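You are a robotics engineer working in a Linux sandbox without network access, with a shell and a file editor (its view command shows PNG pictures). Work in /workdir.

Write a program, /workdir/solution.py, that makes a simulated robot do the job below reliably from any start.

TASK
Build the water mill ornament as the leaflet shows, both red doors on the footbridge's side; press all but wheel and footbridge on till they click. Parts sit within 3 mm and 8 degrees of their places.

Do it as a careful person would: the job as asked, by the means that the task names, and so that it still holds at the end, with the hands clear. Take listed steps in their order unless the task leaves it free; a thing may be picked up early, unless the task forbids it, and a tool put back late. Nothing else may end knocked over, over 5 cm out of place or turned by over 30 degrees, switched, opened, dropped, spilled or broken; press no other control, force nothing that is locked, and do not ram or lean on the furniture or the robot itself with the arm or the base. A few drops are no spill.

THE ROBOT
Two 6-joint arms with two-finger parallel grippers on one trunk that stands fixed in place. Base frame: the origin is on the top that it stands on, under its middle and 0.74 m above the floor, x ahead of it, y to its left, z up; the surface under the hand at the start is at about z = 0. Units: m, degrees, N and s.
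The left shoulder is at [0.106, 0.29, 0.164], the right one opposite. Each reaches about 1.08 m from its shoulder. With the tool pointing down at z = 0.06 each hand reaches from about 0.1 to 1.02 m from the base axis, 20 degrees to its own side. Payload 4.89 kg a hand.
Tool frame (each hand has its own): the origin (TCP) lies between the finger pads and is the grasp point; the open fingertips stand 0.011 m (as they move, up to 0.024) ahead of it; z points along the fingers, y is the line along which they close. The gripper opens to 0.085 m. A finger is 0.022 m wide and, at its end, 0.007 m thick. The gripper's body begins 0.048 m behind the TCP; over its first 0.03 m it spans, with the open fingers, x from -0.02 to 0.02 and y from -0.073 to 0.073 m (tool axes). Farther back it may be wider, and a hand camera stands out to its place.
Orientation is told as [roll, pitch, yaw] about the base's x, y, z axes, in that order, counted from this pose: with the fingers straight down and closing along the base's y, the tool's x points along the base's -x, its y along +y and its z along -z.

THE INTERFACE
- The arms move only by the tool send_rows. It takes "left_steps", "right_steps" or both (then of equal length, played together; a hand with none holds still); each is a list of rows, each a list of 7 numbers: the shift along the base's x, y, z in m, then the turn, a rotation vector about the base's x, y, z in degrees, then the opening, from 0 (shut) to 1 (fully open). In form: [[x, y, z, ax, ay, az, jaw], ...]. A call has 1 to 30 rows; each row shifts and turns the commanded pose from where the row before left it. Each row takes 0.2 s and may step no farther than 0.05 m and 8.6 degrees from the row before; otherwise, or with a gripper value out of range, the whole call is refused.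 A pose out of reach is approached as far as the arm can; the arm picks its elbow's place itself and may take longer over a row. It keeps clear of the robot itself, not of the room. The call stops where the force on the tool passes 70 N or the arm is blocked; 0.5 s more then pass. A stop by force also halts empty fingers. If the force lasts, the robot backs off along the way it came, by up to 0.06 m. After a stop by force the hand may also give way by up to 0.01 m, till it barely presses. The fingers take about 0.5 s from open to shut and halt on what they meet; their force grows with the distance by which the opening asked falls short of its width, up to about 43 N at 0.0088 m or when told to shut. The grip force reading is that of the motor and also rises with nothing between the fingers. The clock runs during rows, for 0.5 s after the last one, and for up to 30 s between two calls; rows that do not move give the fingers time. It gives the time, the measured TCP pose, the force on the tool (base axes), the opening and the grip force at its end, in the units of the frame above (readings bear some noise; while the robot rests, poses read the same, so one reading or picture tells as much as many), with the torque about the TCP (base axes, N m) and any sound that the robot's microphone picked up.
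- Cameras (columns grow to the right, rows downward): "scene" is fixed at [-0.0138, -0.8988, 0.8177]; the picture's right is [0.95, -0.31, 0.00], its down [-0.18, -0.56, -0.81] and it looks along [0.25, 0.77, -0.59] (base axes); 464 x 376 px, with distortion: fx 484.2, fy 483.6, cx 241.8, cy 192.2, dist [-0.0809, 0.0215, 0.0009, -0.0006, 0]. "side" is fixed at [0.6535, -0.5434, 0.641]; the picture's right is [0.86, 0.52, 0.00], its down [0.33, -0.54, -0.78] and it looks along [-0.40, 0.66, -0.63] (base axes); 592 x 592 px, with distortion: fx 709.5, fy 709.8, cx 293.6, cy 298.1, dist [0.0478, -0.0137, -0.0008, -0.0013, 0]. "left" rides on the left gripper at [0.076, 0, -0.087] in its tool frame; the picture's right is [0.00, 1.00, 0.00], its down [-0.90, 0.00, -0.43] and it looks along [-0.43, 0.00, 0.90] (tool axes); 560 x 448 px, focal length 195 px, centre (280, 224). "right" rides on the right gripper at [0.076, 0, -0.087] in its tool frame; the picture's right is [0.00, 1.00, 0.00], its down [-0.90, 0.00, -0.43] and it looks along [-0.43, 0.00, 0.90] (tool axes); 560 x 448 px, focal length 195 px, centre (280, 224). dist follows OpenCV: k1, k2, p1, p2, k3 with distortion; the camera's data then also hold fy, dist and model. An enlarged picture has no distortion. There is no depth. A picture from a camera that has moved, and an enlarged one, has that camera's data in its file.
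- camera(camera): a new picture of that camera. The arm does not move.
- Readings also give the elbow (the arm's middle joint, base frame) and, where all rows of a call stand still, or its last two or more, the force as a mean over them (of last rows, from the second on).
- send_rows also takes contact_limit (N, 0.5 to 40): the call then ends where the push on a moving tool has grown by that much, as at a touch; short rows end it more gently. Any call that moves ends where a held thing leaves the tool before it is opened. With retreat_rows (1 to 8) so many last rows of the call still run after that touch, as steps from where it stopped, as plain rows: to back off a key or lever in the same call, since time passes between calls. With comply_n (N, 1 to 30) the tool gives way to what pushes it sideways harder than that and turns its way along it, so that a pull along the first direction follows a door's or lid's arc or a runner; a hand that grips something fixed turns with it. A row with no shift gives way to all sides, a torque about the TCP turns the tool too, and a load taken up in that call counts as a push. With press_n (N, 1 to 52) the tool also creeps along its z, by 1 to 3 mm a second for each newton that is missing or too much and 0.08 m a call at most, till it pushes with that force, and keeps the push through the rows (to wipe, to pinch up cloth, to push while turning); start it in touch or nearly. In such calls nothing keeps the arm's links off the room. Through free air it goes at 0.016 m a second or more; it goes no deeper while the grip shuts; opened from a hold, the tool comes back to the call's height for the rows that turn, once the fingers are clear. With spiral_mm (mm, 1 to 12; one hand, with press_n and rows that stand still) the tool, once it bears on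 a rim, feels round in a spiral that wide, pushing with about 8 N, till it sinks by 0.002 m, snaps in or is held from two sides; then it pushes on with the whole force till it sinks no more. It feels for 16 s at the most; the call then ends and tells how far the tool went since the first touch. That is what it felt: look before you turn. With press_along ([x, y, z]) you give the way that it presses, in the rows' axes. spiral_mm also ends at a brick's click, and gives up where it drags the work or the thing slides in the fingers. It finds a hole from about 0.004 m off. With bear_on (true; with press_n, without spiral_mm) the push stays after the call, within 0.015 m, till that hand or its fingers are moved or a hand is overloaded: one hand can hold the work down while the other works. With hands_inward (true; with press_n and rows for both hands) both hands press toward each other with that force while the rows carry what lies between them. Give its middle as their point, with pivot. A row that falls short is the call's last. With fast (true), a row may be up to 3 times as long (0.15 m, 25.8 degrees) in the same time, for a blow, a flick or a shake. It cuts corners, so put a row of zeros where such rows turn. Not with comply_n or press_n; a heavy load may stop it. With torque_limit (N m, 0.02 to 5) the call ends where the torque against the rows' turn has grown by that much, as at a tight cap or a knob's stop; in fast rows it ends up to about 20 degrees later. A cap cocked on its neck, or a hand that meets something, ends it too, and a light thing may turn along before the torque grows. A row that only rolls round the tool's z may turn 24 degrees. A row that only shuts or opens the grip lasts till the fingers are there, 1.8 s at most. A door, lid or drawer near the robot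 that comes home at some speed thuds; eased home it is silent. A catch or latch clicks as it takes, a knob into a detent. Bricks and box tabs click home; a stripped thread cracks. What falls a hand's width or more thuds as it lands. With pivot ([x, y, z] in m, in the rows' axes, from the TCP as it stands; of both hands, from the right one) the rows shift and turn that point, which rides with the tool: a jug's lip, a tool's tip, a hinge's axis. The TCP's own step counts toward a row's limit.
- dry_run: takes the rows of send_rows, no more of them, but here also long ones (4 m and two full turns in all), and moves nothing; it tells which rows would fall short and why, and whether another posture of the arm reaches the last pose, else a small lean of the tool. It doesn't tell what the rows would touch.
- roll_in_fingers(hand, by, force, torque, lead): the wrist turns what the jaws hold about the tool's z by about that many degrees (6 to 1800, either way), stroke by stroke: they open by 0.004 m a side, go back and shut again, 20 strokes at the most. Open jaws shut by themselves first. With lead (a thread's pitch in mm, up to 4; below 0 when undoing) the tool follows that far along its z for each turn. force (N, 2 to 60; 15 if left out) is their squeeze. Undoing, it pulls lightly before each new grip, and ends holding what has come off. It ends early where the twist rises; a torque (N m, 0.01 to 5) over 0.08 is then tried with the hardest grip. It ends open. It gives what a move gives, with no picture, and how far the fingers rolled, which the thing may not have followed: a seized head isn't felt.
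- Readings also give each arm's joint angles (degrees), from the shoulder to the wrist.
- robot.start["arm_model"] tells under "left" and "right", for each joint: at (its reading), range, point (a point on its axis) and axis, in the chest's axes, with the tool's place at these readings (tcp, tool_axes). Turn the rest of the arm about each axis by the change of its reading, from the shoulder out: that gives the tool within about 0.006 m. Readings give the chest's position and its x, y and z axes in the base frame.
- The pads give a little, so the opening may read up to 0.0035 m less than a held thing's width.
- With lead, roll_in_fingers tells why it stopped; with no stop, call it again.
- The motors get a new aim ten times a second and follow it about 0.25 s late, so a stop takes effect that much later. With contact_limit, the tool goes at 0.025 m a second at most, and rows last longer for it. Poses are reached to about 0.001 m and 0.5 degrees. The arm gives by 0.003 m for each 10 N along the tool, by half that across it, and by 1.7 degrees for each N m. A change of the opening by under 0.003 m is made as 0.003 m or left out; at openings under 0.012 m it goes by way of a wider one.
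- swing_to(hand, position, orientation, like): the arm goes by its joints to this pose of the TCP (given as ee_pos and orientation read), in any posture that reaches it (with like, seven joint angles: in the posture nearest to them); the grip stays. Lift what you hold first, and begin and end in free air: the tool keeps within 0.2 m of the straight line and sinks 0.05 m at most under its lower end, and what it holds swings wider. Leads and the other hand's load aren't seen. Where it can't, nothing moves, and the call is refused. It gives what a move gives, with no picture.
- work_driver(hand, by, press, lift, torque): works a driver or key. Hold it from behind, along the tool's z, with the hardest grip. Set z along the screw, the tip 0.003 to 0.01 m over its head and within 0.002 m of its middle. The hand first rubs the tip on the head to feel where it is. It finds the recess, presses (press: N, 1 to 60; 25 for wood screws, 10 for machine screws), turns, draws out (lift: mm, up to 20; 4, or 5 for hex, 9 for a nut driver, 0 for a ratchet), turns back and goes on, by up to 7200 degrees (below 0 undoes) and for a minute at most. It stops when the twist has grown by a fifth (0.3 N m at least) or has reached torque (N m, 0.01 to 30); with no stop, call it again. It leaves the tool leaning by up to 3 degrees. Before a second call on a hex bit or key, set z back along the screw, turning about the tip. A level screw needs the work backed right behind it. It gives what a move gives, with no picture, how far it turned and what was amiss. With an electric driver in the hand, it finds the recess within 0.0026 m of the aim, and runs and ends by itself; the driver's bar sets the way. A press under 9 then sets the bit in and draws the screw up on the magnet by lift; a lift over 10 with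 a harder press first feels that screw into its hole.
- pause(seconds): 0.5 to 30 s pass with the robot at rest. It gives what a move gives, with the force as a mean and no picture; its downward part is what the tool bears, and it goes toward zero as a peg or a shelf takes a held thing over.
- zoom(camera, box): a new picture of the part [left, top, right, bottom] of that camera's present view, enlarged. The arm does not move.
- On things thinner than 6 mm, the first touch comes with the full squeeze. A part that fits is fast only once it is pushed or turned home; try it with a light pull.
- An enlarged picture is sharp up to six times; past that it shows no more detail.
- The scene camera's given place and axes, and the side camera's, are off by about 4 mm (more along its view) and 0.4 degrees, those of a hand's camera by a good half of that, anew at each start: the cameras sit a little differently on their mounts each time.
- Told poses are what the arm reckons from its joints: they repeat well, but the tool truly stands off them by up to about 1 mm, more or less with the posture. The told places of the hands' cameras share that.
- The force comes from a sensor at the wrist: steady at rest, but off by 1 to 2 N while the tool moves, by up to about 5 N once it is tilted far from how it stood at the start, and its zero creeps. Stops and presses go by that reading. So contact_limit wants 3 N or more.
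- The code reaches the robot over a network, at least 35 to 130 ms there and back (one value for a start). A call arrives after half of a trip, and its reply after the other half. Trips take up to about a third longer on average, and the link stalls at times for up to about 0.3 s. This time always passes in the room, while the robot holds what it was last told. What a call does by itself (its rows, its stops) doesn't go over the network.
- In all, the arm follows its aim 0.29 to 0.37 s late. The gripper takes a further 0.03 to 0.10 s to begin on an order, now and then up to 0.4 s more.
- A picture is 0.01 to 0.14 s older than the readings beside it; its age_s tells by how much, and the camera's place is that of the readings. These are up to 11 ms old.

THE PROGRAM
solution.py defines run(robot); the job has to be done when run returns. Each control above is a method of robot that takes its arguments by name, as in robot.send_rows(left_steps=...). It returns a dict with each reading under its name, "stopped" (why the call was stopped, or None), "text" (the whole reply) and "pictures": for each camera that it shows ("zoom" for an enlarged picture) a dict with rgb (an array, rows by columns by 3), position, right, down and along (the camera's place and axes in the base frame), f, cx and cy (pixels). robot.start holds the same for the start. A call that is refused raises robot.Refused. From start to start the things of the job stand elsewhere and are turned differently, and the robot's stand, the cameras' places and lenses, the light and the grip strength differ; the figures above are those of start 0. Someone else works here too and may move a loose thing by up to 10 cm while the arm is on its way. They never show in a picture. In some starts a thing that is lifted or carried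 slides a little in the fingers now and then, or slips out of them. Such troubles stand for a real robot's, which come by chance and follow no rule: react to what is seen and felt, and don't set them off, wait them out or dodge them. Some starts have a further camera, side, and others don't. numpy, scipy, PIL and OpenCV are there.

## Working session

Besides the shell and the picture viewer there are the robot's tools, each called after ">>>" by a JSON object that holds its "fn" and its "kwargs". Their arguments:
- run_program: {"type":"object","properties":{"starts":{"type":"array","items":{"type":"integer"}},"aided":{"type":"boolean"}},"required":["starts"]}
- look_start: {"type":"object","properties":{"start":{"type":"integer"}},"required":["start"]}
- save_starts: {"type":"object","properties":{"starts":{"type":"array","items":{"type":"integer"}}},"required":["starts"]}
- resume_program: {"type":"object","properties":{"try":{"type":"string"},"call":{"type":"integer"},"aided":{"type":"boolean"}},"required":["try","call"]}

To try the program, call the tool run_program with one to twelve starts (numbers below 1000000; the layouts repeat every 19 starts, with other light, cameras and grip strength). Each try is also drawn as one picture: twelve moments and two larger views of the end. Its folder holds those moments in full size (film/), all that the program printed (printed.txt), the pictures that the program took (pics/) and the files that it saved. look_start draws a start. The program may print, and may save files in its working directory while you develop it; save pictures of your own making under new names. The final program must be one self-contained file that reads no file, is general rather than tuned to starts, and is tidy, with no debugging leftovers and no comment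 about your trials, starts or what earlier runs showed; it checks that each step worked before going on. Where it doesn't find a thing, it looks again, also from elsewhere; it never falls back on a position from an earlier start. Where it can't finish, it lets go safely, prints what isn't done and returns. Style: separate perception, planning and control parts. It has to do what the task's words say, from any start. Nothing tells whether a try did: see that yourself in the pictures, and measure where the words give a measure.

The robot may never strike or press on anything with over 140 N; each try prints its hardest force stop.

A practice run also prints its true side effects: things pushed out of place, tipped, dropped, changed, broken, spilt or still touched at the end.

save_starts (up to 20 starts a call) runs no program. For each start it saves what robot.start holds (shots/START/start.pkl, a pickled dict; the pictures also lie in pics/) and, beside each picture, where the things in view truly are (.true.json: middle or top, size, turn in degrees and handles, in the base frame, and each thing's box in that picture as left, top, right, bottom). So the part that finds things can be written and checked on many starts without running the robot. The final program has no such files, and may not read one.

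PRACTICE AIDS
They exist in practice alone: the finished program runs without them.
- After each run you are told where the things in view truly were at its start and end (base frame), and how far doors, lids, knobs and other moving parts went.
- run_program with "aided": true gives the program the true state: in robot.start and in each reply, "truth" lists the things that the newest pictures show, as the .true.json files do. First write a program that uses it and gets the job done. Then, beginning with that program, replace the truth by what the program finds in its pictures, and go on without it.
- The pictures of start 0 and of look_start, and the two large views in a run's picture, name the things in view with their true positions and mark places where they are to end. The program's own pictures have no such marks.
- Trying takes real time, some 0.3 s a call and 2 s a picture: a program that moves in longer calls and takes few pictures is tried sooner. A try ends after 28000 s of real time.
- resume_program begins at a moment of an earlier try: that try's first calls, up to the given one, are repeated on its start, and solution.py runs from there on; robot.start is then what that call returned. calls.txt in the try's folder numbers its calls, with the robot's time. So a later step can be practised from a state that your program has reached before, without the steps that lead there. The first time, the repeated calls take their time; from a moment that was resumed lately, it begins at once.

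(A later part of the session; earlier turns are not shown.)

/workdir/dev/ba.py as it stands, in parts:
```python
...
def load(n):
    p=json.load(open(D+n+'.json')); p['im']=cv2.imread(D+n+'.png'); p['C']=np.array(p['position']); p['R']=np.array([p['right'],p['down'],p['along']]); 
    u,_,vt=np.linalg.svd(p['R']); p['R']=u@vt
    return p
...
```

```bash
cd /workdir; ls; ls src dev runs; wc -l src/*.py; cat dev/mk.sh; cat src/00_head.py src/10_geometry.py
```

```text
dev
pics
runs
shots
solution.py
src
start0
view
dev:
ba.npz
ba.py
ba2.py
cams_cam.npz
cams_tcp.npz
dims.py
g.py
kin.py
lib0.py
lib1.py
m1.py
m2.py
m3.py
m4.py
m5.py
mk.sh
off.py
tile.py
tri.py
truth.py

runs:
002_start4
003_start4
004_start2
005_start2

src:
00_head.py
10_geometry.py
20_model.py
25_gripper.py
30_fit.py
50_kin.py
70_control.py
   11 src/00_head.py
  145 src/10_geometry.py
   97 src/20_model.py
   18 src/25_gripper.py
  156 src/30_fit.py
   66 src/50_kin.py
   99 src/70_control.py
  592 total
#!/bin/bash
cd /workdir; python3 - "$@" <<'P'
import glob,sys
parts=[open(f).read().rstrip('\n') for f in sorted(glob.glob('src/[0-9]*.py'))+sys.argv[1:]]
open('solution.py','w').write(parts[0]+'\n\n'+'\n\n\n'.join(parts[1:])+'\n')
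P
python3 -c "import solution"
"""Builds the water mill ornament: model, perception, planning, control, and the job itself."""

import functools
import itertools

import cv2
import numpy as np
from scipy import ndimage
from scipy.spatial import ConvexHull
from scipy.spatial.transform import Rotation

# ---------------------------------------------------------------------------
# Geometry
# ---------------------------------------------------------------------------

MM = 0.001
EX, EY, EZ = np.eye(3)


def unit(v):
    return np.asarray(v, float) / max(np.linalg.norm(v), 1e-12)


def turn(axis, degrees):
    return Rotation.from_rotvec(unit(axis) * np.radians(degrees)).as_matrix()


def angle_between(a, b):
    return float(np.degrees(np.arccos(np.clip(unit(a) @ unit(b), -1.0, 1.0))))


def heading(v):
    return float(np.degrees(np.arctan2(v[1], v[0])))


def swing(a, b):
    """The smallest rotation that takes direction a to direction b."""
    return turn(np.cross(a, b), angle_between(a, b))


class Pose:
    """A rigid placement: x -> R x + p."""

    def __init__(self, p=(0.0, 0.0, 0.0), R=None):
        self.p = np.array(p, float)
        self.R = np.eye(3) if R is None else np.array(R, float)

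    def __matmul__(self, other):
        return Pose(self.R @ other.p + self.p, self.R @ other.R)

    def __call__(self, points):
        return np.asarray(points, float) @ self.R.T + self.p

    def inverse(self):
        return Pose(-self.R.T @ self.p, self.R.T)

    def shifted(self, by):
        return Pose(self.p + by, self.R)

    def turned(self, R, about):
        return Pose(R @ (self.p - about) + about, R @ self.R)

    def gap(self, other):
        """Distance and angle (degrees) to another pose."""
        angle = Rotation.from_matrix(self.R.T @ other.R).magnitude()
        return float(np.linalg.norm(self.p - other.p)), float(np.degrees(angle))


class Solid:
    """A convex body. `colour` names its paint; a `curved` one shows its facets only in outline."""

    def __init__(self, corners_mm, colour=None, curved=False, drawn=True):
        self.corners = np.array(corners_mm, float) * MM
        self.colour, self.drawn = colour, drawn
        hull = ConvexHull(self.corners)
        alike = np.abs(hull.equations[:, None] - hull.equations[None]).max(2) < 1e-6
        face = alike.argmax(1)
        self.planes = hull.equations[np.unique(face)]
        self.edges = []
        for a, neighbours in enumerate(hull.neighbors):
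            for b in neighbours:
                if a < b and face[a] != face[b]:
                    i, j = np.intersect1d(hull.simplices[a], hull.simplices[b])
                    na, nb = hull.equations[a, :3], hull.equations[b, :3]
                    self.edges.append((i, j, na, nb, curved and na @ nb > 0.92))

    def blocks(self, points, eye):
        """Which points are hidden from the eye by this body (all in its own frame)."""
        height = points @ self.planes[:, :3].T + self.planes[:, 3] + 0.1 * MM
        rate = (eye - points) @ self.planes[:, :3].T
        crossing = -height / np.where(np.abs(rate) < 1e-12, 1e-12, rate)
        enters = np.where(rate < 0, crossing, 0.0).max(1)
        leaves = np.where(rate >= 0, crossing, 1.0).min(1)
        return np.maximum(enters, 0.0) < np.minimum(leaves, 1.0)


def box(x, y, z, colour=None, **options):
    return Solid(list(itertools.product(x, y, z)), colour, **options)


def ring(radius, z, centre=(0.0, 0.0), sides=24):
    a = np.arange(sides) * 2 * np.pi / sides
    radius = radius * 2 / (1 + np.cos(np.pi / sides))
    return np.c_[centre[0] + radius * np.cos(a), centre[1] + radius * np.sin(a), np.full(sides, z)]


def lathe(profile, colour=None, centre=(0.0, 0.0), sides=24, axes=(0, 1, 2)):
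    """A turned body from (radius, height) pairs; `axes` lays it along another axis."""
    corners = np.vstack([ring(r, z, centre, sides) for r, z in profile])
    return Solid(corners[:, list(axes)], colour, curved=True)


def outline(corners_mm, normal=None):
    """A closed line on a surface; without a normal it runs round the z axis."""
    corners = np.array(corners_mm, float) * MM
    lines = []
    for a, b in zip(corners, np.roll(corners, -1, 0)):
        lines.append((a, b, unit((a + b) * [1, 1, 0]) if normal is None else unit(normal)))
    return lines


class Shape:
    """Solids and painted lines, with sample points along everything that shows as an edge."""

    def __init__(self, solids, lines=(), spacing=2.0):
        self.solids = list(solids)
        edges = [(s.corners[i], s.corners[j], na, nb, soft)
                 for s in self.solids if s.drawn for i, j, na, nb, soft in s.edges]
        edges += [(a, b, n, n, False) for a, b, n in lines]
        rows = []
        for a, b, na, nb, soft in edges:
            length = np.linalg.norm(b - a)
            count = max(1, round(length / (spacing * MM)))
            for k in range(count):
                weight = min(1.0, length / count / (spacing * MM) * 2)
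                rows.append(np.r_[a + (b - a) * (k + 0.5) / count, (b - a) / length, na, nb, soft, weight])
        rows = np.array(rows).reshape(-1, 14)
        self.points, self.tangents = rows[:, 0:3], rows[:, 3:6]
        self.normal_a, self.normal_b = rows[:, 6:9], rows[:, 9:12]
        self.soft, self.weights = rows[:, 12] > 0, rows[:, 13]
        self.corners = np.vstack([s.corners for s in self.solids])
        self.middle = (self.corners.min(0) + self.corners.max(0)) / 2

    def hides(self, points, eye):
        hidden = np.zeros(len(points), bool)
        for solid in self.solids:
            hidden |= solid.blocks(points, eye)
        return hidden

    def seen_from(self, eye):
        """Indices of the edge samples that an eye (in the shape's frame) can see."""
        sight = eye - self.points
        sight /= np.linalg.norm(sight, axis=1)[:, None]
        a, b = (sight * self.normal_a).sum(1), (sight * self.normal_b).sum(1)
        shown = np.flatnonzero(np.where(self.soft, a * b < 0, np.maximum(a, b) > 0.12))
        return shown[~self.hides(self.points[shown], eye)]
```

```bash
cd /workdir; cat src/20_model.py src/25_gripper.py src/30_fit.py
```

```text
# ---------------------------------------------------------------------------
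# Model of the kit (millimetres; every part stands on z = 0 as it is built in)
# ---------------------------------------------------------------------------

BOARD_TOP = 0.009
ROCK_TOP = 18.0
ROCK_OUTLINE = [(-131.0, 17.9), (-124.4, 39.0), (-97.8, 55.2), (-58.8, 62.0), (-19.4, 64.7), (16.0, 66.0),
                (55.5, 63.7), (92.5, 54.2), (116.8, 37.4), (127.3, 17.8), (128.5, -1.8), (124.9, -21.1),
                (116.1, -41.3), (94.3, -59.2), (55.8, -68.5), (17.5, -69.1), (-22.4, -68.3), (-58.7, -66.8),
                (-99.6, -60.2), (-123.8, -42.6), (-128.5, -21.5)]
STREAM = [(24.6, 57.8), (48.5, 52.4), (41.8, 22.1), (46.6, -14.9), (44.2, -38.9), (48.5, -57.6),
          (24.5, -63.1), (19.2, -40.0), (21.8, -14.1), (17.0, 23.4)]
RIPPLE = [(35.4, 52.6), (30.5, 22.7), (35.4, -14.4), (32.9, -57.9)]
MILL, BEARINGS, NOZZLE = (-32.0, 18.0), (30.0, 18.0), (72.0, 22.0)
GREEN_PEG, RED_PEG, BRIDGE_PEGS = (-102.0, 2.0), (102.0, -16.0), ((9.0, -42.0), (57.0, -42.0))
LEAVES = [(-4, 21), (-17, 42), (-17, 58), (-9, 71), (0, 78), (9, 71), (17, 58), (17, 42), (4, 21)]


def spigot(centre, bottom, top, colour):
    steps = ((21.45, bottom), (21.45, top - 1.5), (19.95, top))
    return Solid([(centre[0] + a * h, centre[1] + b * h, z) for a in (-1, 1) for b in (-1, 1) for h, z in steps], colour)


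def peg(centre, radius, bottom, top, colour=None):
    return lathe([(radius, bottom), (radius, top - 1), (radius - 1, top)], colour, centre, sides=16)


def fork(centre, inner, bottom, notch, top, colour):
    """Two notched posts that take the wheel's axle."""
    solids = []
    for side in (-1, 1):
        ys = (centre[1] + side * inner, centre[1] + side * (inner + 5))
        solids.append(box((centre[0] - 9, centre[0] + 9), ys, (bottom, notch), colour))
        prong = ((3.6, notch), (9, notch), (9, top), (5.8, top), (3.6, top - 4))
        solids += [Solid([(centre[0] + s * x, y, z) for y in ys for x, z in prong], colour) for s in (-1, 1)]
    return solids


def socket_lines(radius, groove):
    """The groove round a push-on foot and the hole under it."""
    return outline(ring(radius, groove - 0.6)) + outline(ring(radius, groove)) + outline(ring(3.3, 0), -EZ)


def rock_shape():
    flat = lambda points: np.c_[points, np.full(len(points), ROCK_TOP)]
    rim, ripple = flat(ROCK_OUTLINE), flat(RIPPLE)
    solids = [Solid(np.vstack([rim, rim * [1, 1, 0]]), "rock", drawn=False), spigot(MILL, ROCK_TOP, 24, "plinth"),
              peg(NOZZLE, 3, ROCK_TOP, 26), peg(GREEN_PEG, 3, ROCK_TOP, 27), peg(RED_PEG, 3, ROCK_TOP, 27)]
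    solids += [peg(p, 2.5, ROCK_TOP, 27) for p in BRIDGE_PEGS] + fork(BEARINGS, 12.5, ROCK_TOP, 48.8, 58, "rock")
    ripple = np.vstack([ripple + 1.2 * EX, ripple[::-1] - 1.2 * EX])
    return Shape(solids, outline(rim, EZ) + outline(flat(STREAM), EZ) + outline(ripple, EZ))


def storey_shape(height, colour):
    return Shape([box((-25, 25), (-25, 25), (0, height), colour), spigot((0, 0), height, height + 5, colour)])


def roof_shape():
    gables = [(x, y, z) for x in (-26, 26) for y, z in ((-31, 8), (31, 8), (0, 34))]
    return Shape([box((-26, 26), (-27, 27), (0, 8), "red"), Solid(gables, "red"),
                  box((-24, -8), (-8, 8), (26, 35), "grey"), peg((-16, 0), 3, 35, 42, "grey")])


def wheel_shape():
    """Its origin is the middle of the axle, which lies along y."""
    across = (0, 2, 1)
    drum = lathe([(26.5, -7), (26.5, 7)], "dark", axes=across)
    drum.drawn = False
    solids = [lathe([(28, 7 * s), (28, 9 * s)], "dark", sides=32, axes=across) for s in (-1, 1)]
    solids += [drum, lathe([(2.4, -21), (3, -20.4), (3, 20.4), (2.4, 21)], "dark", sides=16, axes=across)]
    return Shape(solids, [line for s in (-1, 1) for line in outline(ring(20, 9 * s, sides=32)[:, across], s * EY)])


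def bridge_shape():
    solids = [box((-32, 32), (-13, 13), (0, 4.6), "ochre")]
    for ys in ((-13, -10.6), (10.6, 13)):
        solids.append(box((-32, 32), ys, (15.2, 18.6), "ochre"))
        solids += [box((x - 2, x + 2), ys, (4.6, 15.2), "ochre") for x in range(-30, 31, 15)]
    return Shape(solids, [line for x in (-24, 24) for line in outline(ring(3.5, 4.6, (x, 0), 16), EZ)])


def air_stone_shape():
    return Shape([lathe([(6.4, 0), (7, 0.6), (7, 21), (6, 22)], "blue")], socket_lines(7, 10), spacing=1.2)


def pot_shape():
    solids = [lathe([(6.3, 0), (6.9, 0.6), (6.9, 18)], "orange"), lathe([(6.9, 18), (7.5, 19), (7.5, 22)], "orange")]
    return Shape(solids, socket_lines(6.9, 9) + outline(ring(5, 22), EZ), spacing=1.2)


def plant_shape(colour):
    leaves = Solid([(x, y, z) for x, z in LEAVES for y in (-1.5, 1.5)], colour, drawn=False)
    return Shape([lathe([(8.9, 0), (9.5, 0.6), (9.5, 17), (4, 21)], colour), leaves], socket_lines(9.5, 11), spacing=1.2)


ROCK = rock_shape()
REST = Shape([box((-30, 30), (-28, 28), (0, 5), "wood")] + fork((0, 0), 13, 5, 35, 44, "wood"))
@functools.lru_cache(maxsize=64)
def gripper_shape(opening):
    """The gripper in its tool frame: pads, finger backs, linkage, body and the two boxes on it."""
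    half, tip = opening / 2 / MM, fingertip(opening) / MM
    knee_y, knee_z = np.interp(half, (0, 25, 42.7), (63, 68, 69)), np.interp(half, (0, 25, 42.7), (-66, -77, -88))
    solids = []
    for s in (-1, 1):
        pad = [(half, tip), (half + 7.4, tip), (half, tip - 37.5), (half + 7.4, tip - 37.5)]
        back = [(half + 7, tip - 7), (half + 13.2, tip - 10), (half + 7, tip - 40), (half + 14.5, tip - 40)]
        outer = [(half + 10, tip - 38), (half + 30, tip - 45), (half + 34, tip - 52), (knee_y, knee_z),
                 (knee_y - 4, knee_z - 5), (30, -95)]
        inner = [(half, tip - 40), (half + 12, tip - 38), (half + 14, tip - 46), (7, -84), (20, -84)]
        for profile, width in ((pad, 11), (back, 8), (outer, 14), (inner, 18)):
            solids.append(Solid([(x, s * y, z) for x in (-width, width) for y, z in profile]))
    solids.append(Solid([(x, s * y, z) for x in (-19, 19) for s in (-1, 1) for y, z in ((17, -45), (41, -79), (38, -100))]))
    solids.append(lathe([(38, -96), (39, -200)], sides=12))
    solids.append(box((-53, -36), (-18, 18), (-118, -82)))
    return Shape(solids, spacing=4.0)
# ---------------------------------------------------------------------------
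# Perception: pictures and the fitting of shapes to their edges
# ---------------------------------------------------------------------------

class View:
    """One picture with the pose of its camera and the bodies that may stand in the way."""

    def __init__(self, picture, camera, screens=()):
        self.rgb = np.asarray(picture["rgb"])
        self.f, self.centre = picture["f"], np.array([picture["cx"], picture["cy"]]) - 0.5
        self.camera, self.screens = camera, list(screens)

    def pixels(self, points):
        local = self.camera.inverse()(points)
        return local[..., :2] / np.maximum(local[..., 2:], 1e-3) * self.f + self.centre

    def inside(self, pixels, margin=0):
        rows, columns = self.rgb.shape[:2]
        return ((pixels >= margin) & (pixels <= [columns - 1 - margin, rows - 1 - margin])).all(-1)

    def screened(self, points):
        hidden = np.zeros(len(points), bool)
        for shape, pose in self.screens:
            back = pose.inverse()
            hidden |= shape.hides(back(points), back(self.camera.p))
        return hidden

    def slopes(self):
        """Brightness gradients of the three channels, in units of the picture's grain."""
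        tone = cv2.GaussianBlur(np.sqrt(self.rgb.astype(np.float32) + 4.0), (0, 0), 0.9)
        across, down = cv2.Scharr(tone, cv2.CV_32F, 1, 0), cv2.Scharr(tone, cv2.CV_32F, 0, 1)
        grain = max(float(np.median(np.sqrt((across ** 2 + down ** 2).sum(2)))), 0.4)
        return across / grain, down / grain


def sample(image, pixels):
    pixels = np.asarray(pixels, np.float32)
    return cv2.remap(image, pixels[..., 0], pixels[..., 1], cv2.INTER_LINEAR, borderMode=cv2.BORDER_REPLICATE)


class Probes:
    """Short scans across the edges that a shape at a pose should show in one view."""

    def __init__(self, shape, pose, view, reach, skip=1):
        index = shape.seen_from(pose.inverse()(view.camera.p))[::skip]
        points = pose(shape.points[index])
        keep = view.inside(view.pixels(points), 4)
        keep[keep] = ~view.screened(points[keep])
        self.index, self.points = index[keep], points[keep]
        self.weights = shape.weights[self.index]
        self.at = view.pixels(self.points)
        along = view.pixels(self.points + 0.1 * MM * shape.tangents[self.index] @ pose.R.T) - self.at
        along /= np.maximum(np.linalg.norm(along, axis=1), 1e-9)[:, None]
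        self.normal = np.c_[-along[:, 1], along[:, 0]]
        local = view.camera.inverse()(self.points)
        slant = -(self.normal * local[:, :2]).sum(1) / local[:, 2]
        self.pull = np.c_[self.normal, slant] @ view.camera.R.T
        self.scale = view.f / local[:, 2]
        self.view = view
        if len(self.index):
            self._scan(reach, along)

    def _scan(self, reach, along):
        half = int(np.clip(np.ceil(reach * np.median(self.scale)), 3, 110))
        steps = np.arange(-half, half + 1)
        grid = self.at[:, None] + steps[None, :, None] * self.normal[:, None]
        across, down = (sample(g, grid) for g in self.view.slopes)
        crossing = across * self.normal[:, None, :1] + down * self.normal[:, None, 1:]
        running = across * along[:, None, :1] + down * along[:, None, 1:]
        slope = np.linalg.norm(crossing, axis=2)
        before, here, after = slope[:, :-2], slope[:, 1:-1], slope[:, 2:]
        clear = np.maximum(here - 1.5 * np.linalg.norm(running, axis=2)[:, 1:-1] - 1.0, 0.0)
        self.strength = np.where((here > before) & (here >= after), clear / (clear + 3.0), 0.0)
        fine = 0.5 * (before - after) / np.minimum(before - 2 * here + after, -1e-6)
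        self.offsets = (steps[1:-1] + np.clip(fine, -0.5, 0.5)) / self.scale[:, None]

    def nearest(self, shift, width):
        """Offset and merit of the best picture edge near each probe, once it is moved by `shift`."""
        width = np.maximum(width, 0.6 / self.scale)[:, None]
        merit = self.strength * np.exp(-0.5 * ((self.offsets - shift[:, None]) / width) ** 2)
        best = merit.argmax(1)[:, None]
        return np.take_along_axis(self.offsets, best, 1)[:, 0], np.take_along_axis(merit, best, 1)[:, 0]

    def scores(self, shifts, width):
        """Summed merit for many trial shifts (trials by probes) at once."""
        spread = max(width * float(np.median(self.scale)), 0.8)
        bell = -0.5 * (np.arange(-int(3 * spread), int(3 * spread) + 1)[None] / spread) ** 2
        table = np.exp(ndimage.grey_dilation(np.log(self.strength + 1e-4), structure=bell, mode="constant", cval=-9))
        table = np.pad(table - 0.5 * table.mean(1, keepdims=True), ((0, 0), (1, 1)))
        column = np.rint(shifts * self.scale).astype(int) + table.shape[1] // 2
        return table[np.arange(len(table)), np.clip(column, 0, table.shape[1] - 1)] @ self.weights

    def rates(self, pivot):
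        """How each probe's edge moves with a shift of the shape and a turn about the pivot."""
        return np.c_[self.pull, np.cross(self.points - pivot, self.pull)]


def moved(pose, twist, pivot):
    return pose.turned(Rotation.from_rotvec(twist[3:]).as_matrix(), pivot).shifted(twist[:3])


def freedom(shift_mm, turn_degrees, axes=np.eye(3)):
    """How far a pose may be off, along and about the given axes, as a matrix of twists."""
    spread = np.zeros((6, 6))
    spread[:3, :3] = axes * np.multiply(shift_mm, MM)
    spread[3:, 3:] = axes * np.radians(turn_degrees)
    return spread


def search_pose(shape, pose, views, spread):
    """Coarse alignment by trying many poses within the spread."""
    rng = np.random.default_rng(0)
    for shrink in (1.0, 0.4):
        pivot = pose(shape.middle)
        size = np.linalg.norm(shape.corners - shape.middle, axis=1).max()
        reach = shrink * (np.linalg.norm(spread[:3], 2) + 0.7 * size * np.linalg.norm(spread[3:], 2))
        probes = [p for p in (Probes(shape, pose, v, 2.5 * reach, skip=2) for v in views) if len(p.index)]
        if not probes:
            return pose
        rates = [p.rates(pivot) @ spread * shrink for p in probes]
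        leaders = np.zeros((1, 6))
        for scatter in (1.0, 0.4, 0.2, 0.1):
            trials = np.vstack([leaders, leaders[rng.integers(len(leaders), size=1200)]
                                + scatter * rng.standard_normal((1200, 6))])
            score = sum(p.scores(trials @ r.T, 0.25 * scatter * reach) for p, r in zip(probes, rates))
            leaders = trials[np.argsort(-score)[:12]]
        pose = moved(pose, spread @ leaders[0] * shrink, pivot)
    return pose


def refine_pose(shape, pose, views, spread, widths=(0.6, 0.35, 0.2, 0.15)):
    """Least-squares alignment to the nearest edges. Returns the pose and the share of edges found."""
    total, share = np.zeros(6), 0.0
    for width in np.multiply(widths, MM):
        pivot = pose(shape.middle)
        probes = [p for p in (Probes(shape, pose, v, 4 * width) for v in views) if len(p.index)]
        if sum(len(p.index) for p in probes) < 12:
            return pose, 0.0
        rates = [p.rates(pivot) @ spread for p in probes]
        weights = np.concatenate([p.weights for p in probes])
        all_rates, step = np.vstack(rates), np.zeros(6)
        for _ in range(4):
            found = [p.nearest(r @ step, width) for p, r in zip(probes, rates)]
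            offsets, merit = (np.concatenate(column) for column in zip(*found))
            trust = weights * merit / (0.3 * MM) ** 2
            step = np.linalg.solve(all_rates.T @ (all_rates * trust[:, None]) + np.eye(6),
                                   all_rates.T @ (trust * offsets) - total)
        total += step
        pose = moved(pose, spread @ step, pivot)
        share = float(weights @ merit / weights.sum())
    return pose, share


def fit_pose(shape, pose, views, spread):
    return refine_pose(shape, search_pose(shape, pose, views, spread), views, spread)
```

```bash
cd /workdir; cat src/50_kin.py src/70_control.py; cat dev/off.py dev/truth.py dev/tile.py
```

```text
# ---------------------------------------------------------------------------
# Planning: the arm's kinematics
# ---------------------------------------------------------------------------

DOWN = np.diag([-1.0, 1.0, -1.0])
CAMERA_AXES = turn(EY, -25.5) @ turn(EZ, 90)
ARM_FOOT = np.array([0.06, -0.42, 0.164])
UPPER_ARM, FOREARM, SIDEWAYS, WRIST, HAND = 0.425, 0.392, 0.134, 0.100, 0.242


def tool_turn(yaw, pitch=0.0):
    """The tool's axes; a positive pitch leans its back away from its camera."""
    return turn(EZ, yaw) @ turn(EY, pitch) @ DOWN


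def fingertip(opening):
    """How far the fingertips stand ahead of the TCP."""
    return float(np.sqrt(0.0571 ** 2 - (opening / 2 - 0.005) ** 2) - 0.0325)


def solve_arm(hand, tool):
    """Joint angles (elbow up) and the joints' places from shoulder to wrist, or None out of reach."""
    mirror = np.array([1.0, -1.0 if hand == "left" else 1.0, 1.0])
    along, across = tool.R[:, 2] * mirror, tool.R[:, 0] * mirror
    wrist = tool.p * mirror - HAND * along - ARM_FOOT
    radius = np.hypot(wrist[0], wrist[1])
    if radius < SIDEWAYS + 0.03:
        return None
    pan = np.arctan2(wrist[1], wrist[0]) - np.arcsin(SIDEWAYS / radius)
    out, side = np.array([np.cos(pan), np.sin(pan), 0]), np.array([-np.sin(pan), np.cos(pan), 0])
    dip = np.arctan2(-along @ out, -along[2])
    link = np.cos(dip) * out - np.sin(dip) * EZ
    knuckle = wrist - WRIST * link
    bend = ((knuckle @ out) ** 2 + knuckle[2] ** 2 - UPPER_ARM ** 2 - FOREARM ** 2) / (2 * UPPER_ARM * FOREARM)
    if not -0.93 < bend < 0.96:
        return None
    elbow = np.arccos(bend)
    lift = np.arctan2(knuckle @ out, knuckle[2]) - np.arctan2(FOREARM * np.sin(elbow), UPPER_ARM + FOREARM * bend)
    roll = np.arctan2(-link @ (tool.R[:, 1] * -mirror * mirror[1]), -link @ across)
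    angles = np.degrees([pan, lift, elbow, lift + elbow - dip, np.arccos(along @ side), roll])
    joint = UPPER_ARM * (np.sin(lift) * out + np.cos(lift) * EZ)
    places = np.array([0.138 * side, joint + 0.138 * side, joint, knuckle - 0.127 * side, knuckle, wrist])
    return angles, (places + ARM_FOOT) * mirror


def lean_and_yaw(R):
    lean = swing(-EZ, R[:, 2])
    return Rotation.from_matrix(lean).as_rotvec(), heading((lean.T @ R @ DOWN)[:, 0])


def straight_path(hand, start, goal, step=0.04, turn_step=7.5):
    """Poses from start to goal, turning the way round that the wrist's roll allows; None if there is none."""
    (lean0, yaw0), (lean1, yaw1) = lean_and_yaw(start.R), lean_and_yaw(goal.R)
    short = (yaw1 - yaw0 + 180) % 360 - 180
    for sweep in (short, short - np.copysign(360, short)):
        degrees = abs(sweep) + np.degrees(np.linalg.norm(lean1 - lean0))
        count = int(np.ceil(max(1, np.linalg.norm(goal.p - start.p) / step, degrees / turn_step)))
        path = [Pose(start.p + (goal.p - start.p) * t,
                     Rotation.from_rotvec(lean0 + (lean1 - lean0) * t).as_matrix() @ tool_turn(yaw0 + sweep * t))
                for t in np.linspace(0, 1, count + 1)]
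        arms = [solve_arm(hand, pose) for pose in path]
        if None not in arms:
            rolls = np.array([angles[5] for angles, _ in arms])
            if np.abs(np.diff(rolls)).max() < 90 and np.abs(rolls).max() < 174.5:
                return path
    return None
# ---------------------------------------------------------------------------
# Control
# ---------------------------------------------------------------------------

FULL_OPENING = 0.0853


class Setback(Exception):
    """A step did not go as planned."""


class Rig:
    """The robot and its latest readings."""

    def __init__(self, robot):
        self.robot, self.readings = robot, dict(robot.start)

    def call(self, control, **arguments):
        try:
            reply = getattr(self.robot, control)(**arguments)
        except self.robot.Refused as refusal:
            raise Setback(f"{control} was refused: {refusal}")
        self.readings.update(reply)
        return reply


class Arm:
    """One arm with its gripper and its camera."""

    def __init__(self, rig, hand):
        self.rig, self.hand = rig, hand
        self.jaw = 1.0
        self.mount = Pose(self.pose.inverse()(rig.readings["pictures"][hand]["position"]), CAMERA_AXES)

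    def reading(self, name):
        return self.rig.readings[f"{self.hand}_{name}"]

    @property
    def pose(self):
        turned = Rotation.from_euler("xyz", self.reading("orientation"), degrees=True).as_matrix()
        return Pose(self.reading("ee_pos"), turned @ DOWN)

    @property
    def opening(self):
        return self.reading("opening")

    @property
    def force(self):
        return np.array(self.reading("contact_force"), float)

    def send(self, steps, **options):
        """Plays steps (shift and turn); returns the last reply, which tells if they were cut short."""
        rows = [[float(x) for x in step] + [float(self.jaw)] for step in steps]
        for first in range(0, len(rows), 30):
            reply = self.rig.call("send_rows", **{f"{self.hand}_steps": rows[first:first + 30]}, **options)
            if reply["stopped"]:
                break
        return reply

    def follow(self, path, settle=1, **options):
        steps = [np.r_[b.p - a.p, Rotation.from_matrix(b.R @ a.R.T).as_rotvec(degrees=True)]
                 for a, b in zip(path, path[1:])]
        return self.send(steps + [np.zeros(6)] * settle, **options)

    def move(self, *goals, step=0.04, settle=1, **options):
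        path = [self.pose]
        for goal in goals:
            leg = straight_path(self.hand, path[-1], goal, step)
            if leg is None:
                raise Setback("a pose is out of reach")
            path += leg[1:]
        return self.follow(path, settle, **options)

    def shift(self, by, **options):
        return self.move(self.pose.shifted(by), **options)

    def set_opening(self, width):
        self.jaw = float(np.clip(width / FULL_OPENING, 0.0, 1.0))
        return self.send([np.zeros(6)] * 3)

    def look(self, points=None, margin=0.01):
        """A picture from the hand's camera, enlarged to just take in the given points."""
        camera = self.pose @ self.mount
        if points is None:
            picture = self.rig.call("camera", camera=self.hand)["pictures"][self.hand]
        else:
            whole = self.rig.robot.start["pictures"][self.hand]
            size = np.array(whole["rgb"].shape[1::-1], float)
            local = camera.inverse()(points)
            depth = np.maximum(local[:, 2:], 0.02)
            pixels, pad = local[:, :2] / depth * whole["f"] + size / 2, margin / depth * whole["f"]
            low, high = np.clip((pixels - pad).min(0), 0, size), np.clip((pixels + pad).max(0), 0, size)
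            half = size / 2 * np.clip(((high - low) / size).max(), 1 / 6, 1)
            middle = np.clip((low + high) / 2, half, size - half)
            frame = [float(x) for x in np.r_[middle - half, middle + half]]
            picture = self.rig.call("zoom", camera=self.hand, box=frame)["pictures"]["zoom"]
        view = View(picture, camera, [(gripper_shape(round(self.opening, 4)), self.pose)])
        view.tool = self.pose
        return view
import sys,glob,json,os
src=''.join(open(f).read()+'\n\n' for f in sorted(glob.glob('/workdir/src/[0-8]*.py')))
exec(compile(src,'src','exec'))
np.set_printoptions(suppress=True,linewidth=170,precision=4)
from tile import tile
def draw(view,items,scale=1,color=(255,0,255)):
    im=cv2.resize(view.rgb[:,:,::-1].copy(),None,fx=scale,fy=scale,interpolation=cv2.INTER_CUBIC)
    for shape,pose in items:
        p=Probes(shape,pose,view,0.001)
        if not len(p.index): continue
        o,m=p.nearest(np.zeros(len(p.index)),0.0002)
        for u,mm in zip(p.at,m): cv2.circle(im,tuple(int(round(x*16)) for x in (u+.5)*scale-.5),12,(0,255,0) if mm>.3 else color,-1,cv2.LINE_AA,4)
    return im
import json,glob
def things(i):
    d={}
    for f in sorted(glob.glob(f'/workdir/shots/{i}/pics/*.true.json')):
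        for t in json.load(open(f))['things']: d[t['name']]=t
    return d
if __name__=='__main__':
    import pickle
    for i in range(19):
        s=pickle.load(open(f'/workdir/shots/{i}/start.pkl','rb'))
        print('---',i,list(s['pictures']),s['left_ee_pos'],s['right_ee_pos'])
        for n,t in things(i).items():
            print('  %-24s'%n,t['centre'],t.get('size'),t.get('yaw'),t.get('tilt'))
import cv2,numpy as np,sys
def tile(files,out,cols=3,scale=1.0,label=False):
    ims=[cv2.imread(f) if isinstance(f,str) else f for f in files]
    h=max(i.shape[0] for i in ims); w=max(i.shape[1] for i in ims)
    o=[]
    for k,i in enumerate(ims):
        z=np.zeros((h,w,3),np.uint8); z[:i.shape[0],:i.shape[1]]=i
        if label and isinstance(files[k],str): cv2.putText(z,files[k].split('/')[-1][:-4],(4,18),0,0.6,(0,255,255),2)
        o.append(z)
    while len(o)%cols: o.append(np.zeros((h,w,3),np.uint8))
    im=np.vstack([np.hstack(o[k:k+cols]) for k in range(0,len(o),cols)])
    if scale!=1: im=cv2.resize(im,None,fx=scale,fy=scale,interpolation=cv2.INTER_AREA if scale<1 else cv2.INTER_CUBIC)
    cv2.imwrite(out,im)
if __name__=='__main__':
    tile(sys.argv[4:],sys.argv[1],int(sys.argv[2]),float(sys.argv[3]),True)
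```

View /workdir/start0/pics/000_side.png

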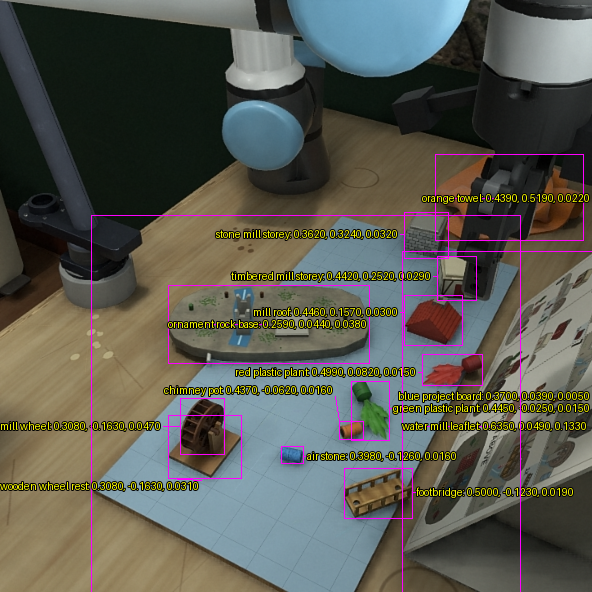

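```bash
cd /workdir; python3 dev/truth.py | head -60; python3 - <<'P'
import json
d=json.load(open('/workdir/shots/0/pics/000_side.true.json'))
print(d.keys())
for t in d['things']: print(t)
P
ls view | head -80
```

```text
--- 0 ['scene', 'right', 'left', 'side'] [0.547, 0.449, 0.338] [0.5558, -0.0733, 0.3129]
  ornament rock base       [0.259, 0.044, 0.038] [0.262, 0.137, 0.058] -149.0 0
  mill wheel               [0.308, -0.163, 0.047] [0.056, 0.042, 0.056] -88.0 0
  footbridge               [0.5, -0.123, 0.019] [0.064, 0.026, 0.019] -127.0 0
  air stone                [0.398, -0.126, 0.016] [0.014, 0.014, 0.022] 107.0 90
  stone mill storey        [0.362, 0.324, 0.032] [0.05, 0.05, 0.045] 99.0 0
  timbered mill storey     [0.442, 0.252, 0.029] [0.05, 0.05, 0.039] 26.0 0
  mill roof                [0.446, 0.157, 0.03] [0.052, 0.062, 0.042] -88.0 0
  chimney pot              [0.437, -0.062, 0.016] [0.015, 0.015, 0.022] 138.0 88
  green plastic plant      [0.445, -0.025, 0.015] [0.034, 0.019, 0.078] 51.0 98
  red plastic plant        [0.499, 0.082, 0.015] [0.034, 0.019, 0.078] -37.0 98
  water mill leaflet       [0.635, 0.049, 0.133] [0.42, 0.193, 0.265] -88.0 0
  orange towel             [0.439, 0.519, 0.022] None None None
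  blue project board       [0.37, 0.039, 0.005] [0.6, 0.29, 0.009] -88.0 0
  wooden wheel rest        [0.308, -0.163, 0.031] [0.06, 0.056, 0.044] -88.0 0
--- 1 ['scene', 'right', 'left', 'side'] [0.5613, 0.0249, 0.3452] [0.5388, -0.4574, 0.2902]
  ornament rock base       [0.195, -0.183, 0.038] [0.262, 0.137, 0.058] -178.0 0
  mill wheel               [0.237, -0.307, 0.047] [0.056, 0.042, 0.056] -88.0 0
  footbridge               [0.337, -0.309, 0.019] [0.064, 0.026, 0.019] -88.0 0
  air stone                [0.379, -0.013, 0.016] [0.014, 0.014, 0.022] -110.0 90
  stone mill storey        [0.401, 0.131, 0.032] [0.05, 0.05, 0.045] -68.0 0
  timbered mill storey     [0.312, 0.076, 0.029] [0.05, 0.05, 0.039] 68.0 0
  mill roof                [0.397, 0.051, 0.03] [0.052, 0.062, 0.042] -174.0 0
  chimney pot              [0.466, -0.005, 0.007] [0.015, 0.015, 0.022] -13.0 87
  green plastic plant      [0.375, -0.193, 0.015] [0.034, 0.019, 0.078] 46.0 97
  red plastic plant        [0.419, -0.287, 0.015] [0.034, 0.019, 0.078] -146.0 98
  water mill leaflet       [0.577, -0.02, 0.133] [0.42, 0.193, 0.265] -92.0 0
  wooden wheel rest        [0.237, -0.307, 0.031] [0.06, 0.056, 0.044] -88.0 0
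  blue project board       [0.302, -0.105, 0.005] [0.6, 0.29, 0.009] -88.0 0
--- 2 ['scene', 'right', 'left', 'side'] [0.5731, 0.4204, 0.2567] [0.5441, -0.1379, 0.3202]
  ornament rock base       [0.304, 0.051, 0.038] [0.262, 0.137, 0.058] -90.0 0
  mill wheel               [0.284, -0.148, 0.047] [0.056, 0.042, 0.056] -90.0 0
  footbridge               [0.384, -0.153, 0.019] [0.064, 0.026, 0.019] -90.0 0
  air stone                [0.492, 0.094, 0.016] [0.014, 0.014, 0.022] -145.0 90
  stone mill storey        [0.353, 0.281, 0.032] [0.05, 0.05, 0.045] -174.0 0
  timbered mill storey     [0.436, 0.254, 0.029] [0.05, 0.05, 0.039] -46.0 0
  mill roof                [0.434, 0.168, 0.03] [0.052, 0.062, 0.042] -90.0 0
  chimney pot              [0.342, -0.143, 0.016] [0.015, 0.015, 0.022] 102.0 88
  green plastic plant      [0.472, -0.032, 0.015] [0.034, 0.019, 0.078] 37.0 98
  red plastic plant        [0.448, -0.078, 0.015] [0.034, 0.019, 0.078] -2.0 98
  orange towel             [0.439, 0.519, 0.022] None None None
  water mill leaflet       [0.645, 0.056, 0.133] [0.42, 0.193, 0.265] -90.0 0
  wooden wheel rest        [0.284, -0.148, 0.031] [0.06, 0.056, 0.044] -90.0 0
  blue project board       [0.354, 0.052, 0.005] [0.6, 0.29, 0.009] -90.0 0
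--- 3 ['scene', 'right', 'left', 'side'] [0.6302, 0.1712, 0.2795] [0.5754, -0.27, 0.2736]
  ornament rock base       [0.202, -0.015, 0.038] [0.262, 0.137, 0.058] -4.0 0
  mill wheel               [0.24, -0.253, 0.047] [0.056, 0.042, 0.056] -90.0 0
  footbridge               [0.38, -0.268, 0.019] [0.064, 0.026, 0.019] -154.0 0
  air stone                [0.351, -0.154, 0.016] [0.014, 0.014, 0.022] 93.0 90
  stone mill storey        [0.167, 0.148, 0.032] [0.05, 0.05, 0.045] -69.0 0
  timbered mill storey     [0.348, 0.139, 0.029] [0.05, 0.05, 0.039] 59.0 0
  mill roof                [0.386, 0.044, 0.03] [0.052, 0.062, 0.042] 8.0 0
  chimney pot              [0.431, 0.15, 0.016] [0.015, 0.015, 0.022] -178.0 88
  green plastic plant      [0.455, 0.041, 0.012] [0.034, 0.019, 0.078] 124.0 106
  red plastic plant        [0.391, -0.091, 0.015] [0.034, 0.019, 0.078] 12.0 97
  water mill leaflet       [0.588, -0.085, 0.133] [0.42, 0.193, 0.265] -90.0 0
  wooden wheel rest        [0.24, -0.253, 0.031] [0.06, 0.056, 0.044] -90.0 0
  orange towel             [0.389, 0.419, 0.022] None None None
  blue project board       [0.309, -0.053, 0.005] [0.6, 0.29, 0.009] -90.0 0
--- 4 ['scene', 'right', 'left', 'side'] [0.4631, 0.3173, 0.3316] [0.5444, -0.1354, 0.2755]
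dict_keys(['time_s', 'things'])
{'name': 'ornament rock base', 'centre': [0.259, 0.044, 0.038], 'size': [0.262, 0.137, 0.058], 'yaw': -149.0, 'tilt': 0, 'foot_top_z': [0.009, 0.067], 'box': [168, 285, 369, 363]}
{'name': 'mill wheel', 'centre': [0.308, -0.163, 0.047], 'size': [0.056, 0.042, 0.056], 'yaw': -88.0, 'tilt': 0, 'foot_top_z': [0.019, 0.075], 'box': [180, 398, 224, 454]}
{'name': 'footbridge', 'centre': [0.5, -0.123, 0.019], 'size': [0.064, 0.026, 0.019], 'yaw': -127.0, 'tilt': 0, 'foot_top_z': [0.009, 0.028], 'box': [344, 468, 412, 518]}
{'name': 'air stone', 'centre': [0.398, -0.126, 0.016], 'size': [0.014, 0.014, 0.022], 'yaw': 107.0, 'tilt': 90, 'foot_top_z': [0.007, 0.024], 'box': [281, 446, 303, 463]}
{'name': 'stone mill storey', 'centre': [0.362, 0.324, 0.032], 'size': [0.05, 0.05, 0.045], 'yaw': 99.0, 'tilt': 0, 'foot_top_z': [0.009, 0.054], 'box': [404, 212, 448, 258]}
{'name': 'timbered mill storey', 'centre': [0.442, 0.252, 0.029], 'size': [0.05, 0.05, 0.039], 'yaw': 26.0, 'tilt': 0, 'foot_top_z': [0.009, 0.048], 'box': [437, 256, 476, 300]}
{'name': 'mill roof', 'centre': [0.446, 0.157, 0.03], 'size': [0.052, 0.062, 0.042], 'yaw': -88.0, 'tilt': 0, 'foot_top_z': [0.009, 0.051], 'box': [404, 295, 462, 345]}
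{'name': 'chimney pot', 'centre': [0.437, -0.062, 0.016], 'size': [0.015, 0.015, 0.022], 'yaw': 138.0, 'tilt': 88, 'foot_top_z': [0.006, 0.026], 'box': [339, 421, 363, 439]}
{'name': 'green plastic plant', 'centre': [0.445, -0.025, 0.015], 'size': [0.034, 0.019, 0.078], 'yaw': 51.0, 'tilt': 98, 'foot_top_z': [-0.001, 0.032], 'box': [351, 381, 389, 440]}
{'name': 'red plastic plant', 'centre': [0.499, 0.082, 0.015], 'size': [0.034, 0.019, 0.078], 'yaw': -37.0, 'tilt': 98, 'foot_top_z': [-0.001, 0.032], 'box': [422, 354, 482, 385]}
{'name': 'water mill leaflet', 'centre': [0.635, 0.049, 0.133], 'size': [0.42, 0.193, 0.265], 'yaw': -88.0, 'tilt': 0, 'foot_top_z': [0.0, 0.265], 'box': [402, 251, 597, 601]}
{'name': 'orange towel', 'centre': [0.439, 0.519, 0.022], 'corners': [[0.329, 0.584, 0.005], [0.358, 0.391, 0.005], [0.534, 0.493, 0.034], [0.455, 0.646, 0.016]], 'top_z': 0.075, 'own_corners': [[0.529, 0.53, 0.003], [0.446, 0.619, 0.003], [0.355, 0.63, 0.022], [0.358, 0.391, 0.005]], 'lies_open': 0.3, 'box': [435, 154, 583, 240]}
{'name': 'blue project board', 'centre': [0.37, 0.039, 0.005], 'size': [0.6, 0.29, 0.009], 'yaw': -88.0, 'tilt': 0, 'foot_top_z': [0.0, 0.009], 'box': [91, 215, 520, 601]}
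{'name': 'wooden wheel rest', 'centre': [0.308, -0.163, 0.031], 'size': [0.06, 0.056, 0.044], 'yaw': -88.0, 'tilt': 0, 'foot_top_z': [0.009, 0.053], 'box': [168, 415, 241, 478]}
a.png
b.png
c.png
side_0.png
side_12.png
side_18.png
side_6.pngTraceback (most recent call last):
  File "/workdir/dev/truth.py", line 13, in <module>
    print('  %-24s'%n,t['centre'],t.get('size'),t.get('yaw'),t.get('tilt'))
    ~~~~~^^^^^^^^^^^^^^^^^^^^^^^^^^^^^^^^^^^^^^^^^^^^^^^^^^^^^^^^^^^^^^^^^^
BrokenPipeError: [Errno 32] Broken pipe
```

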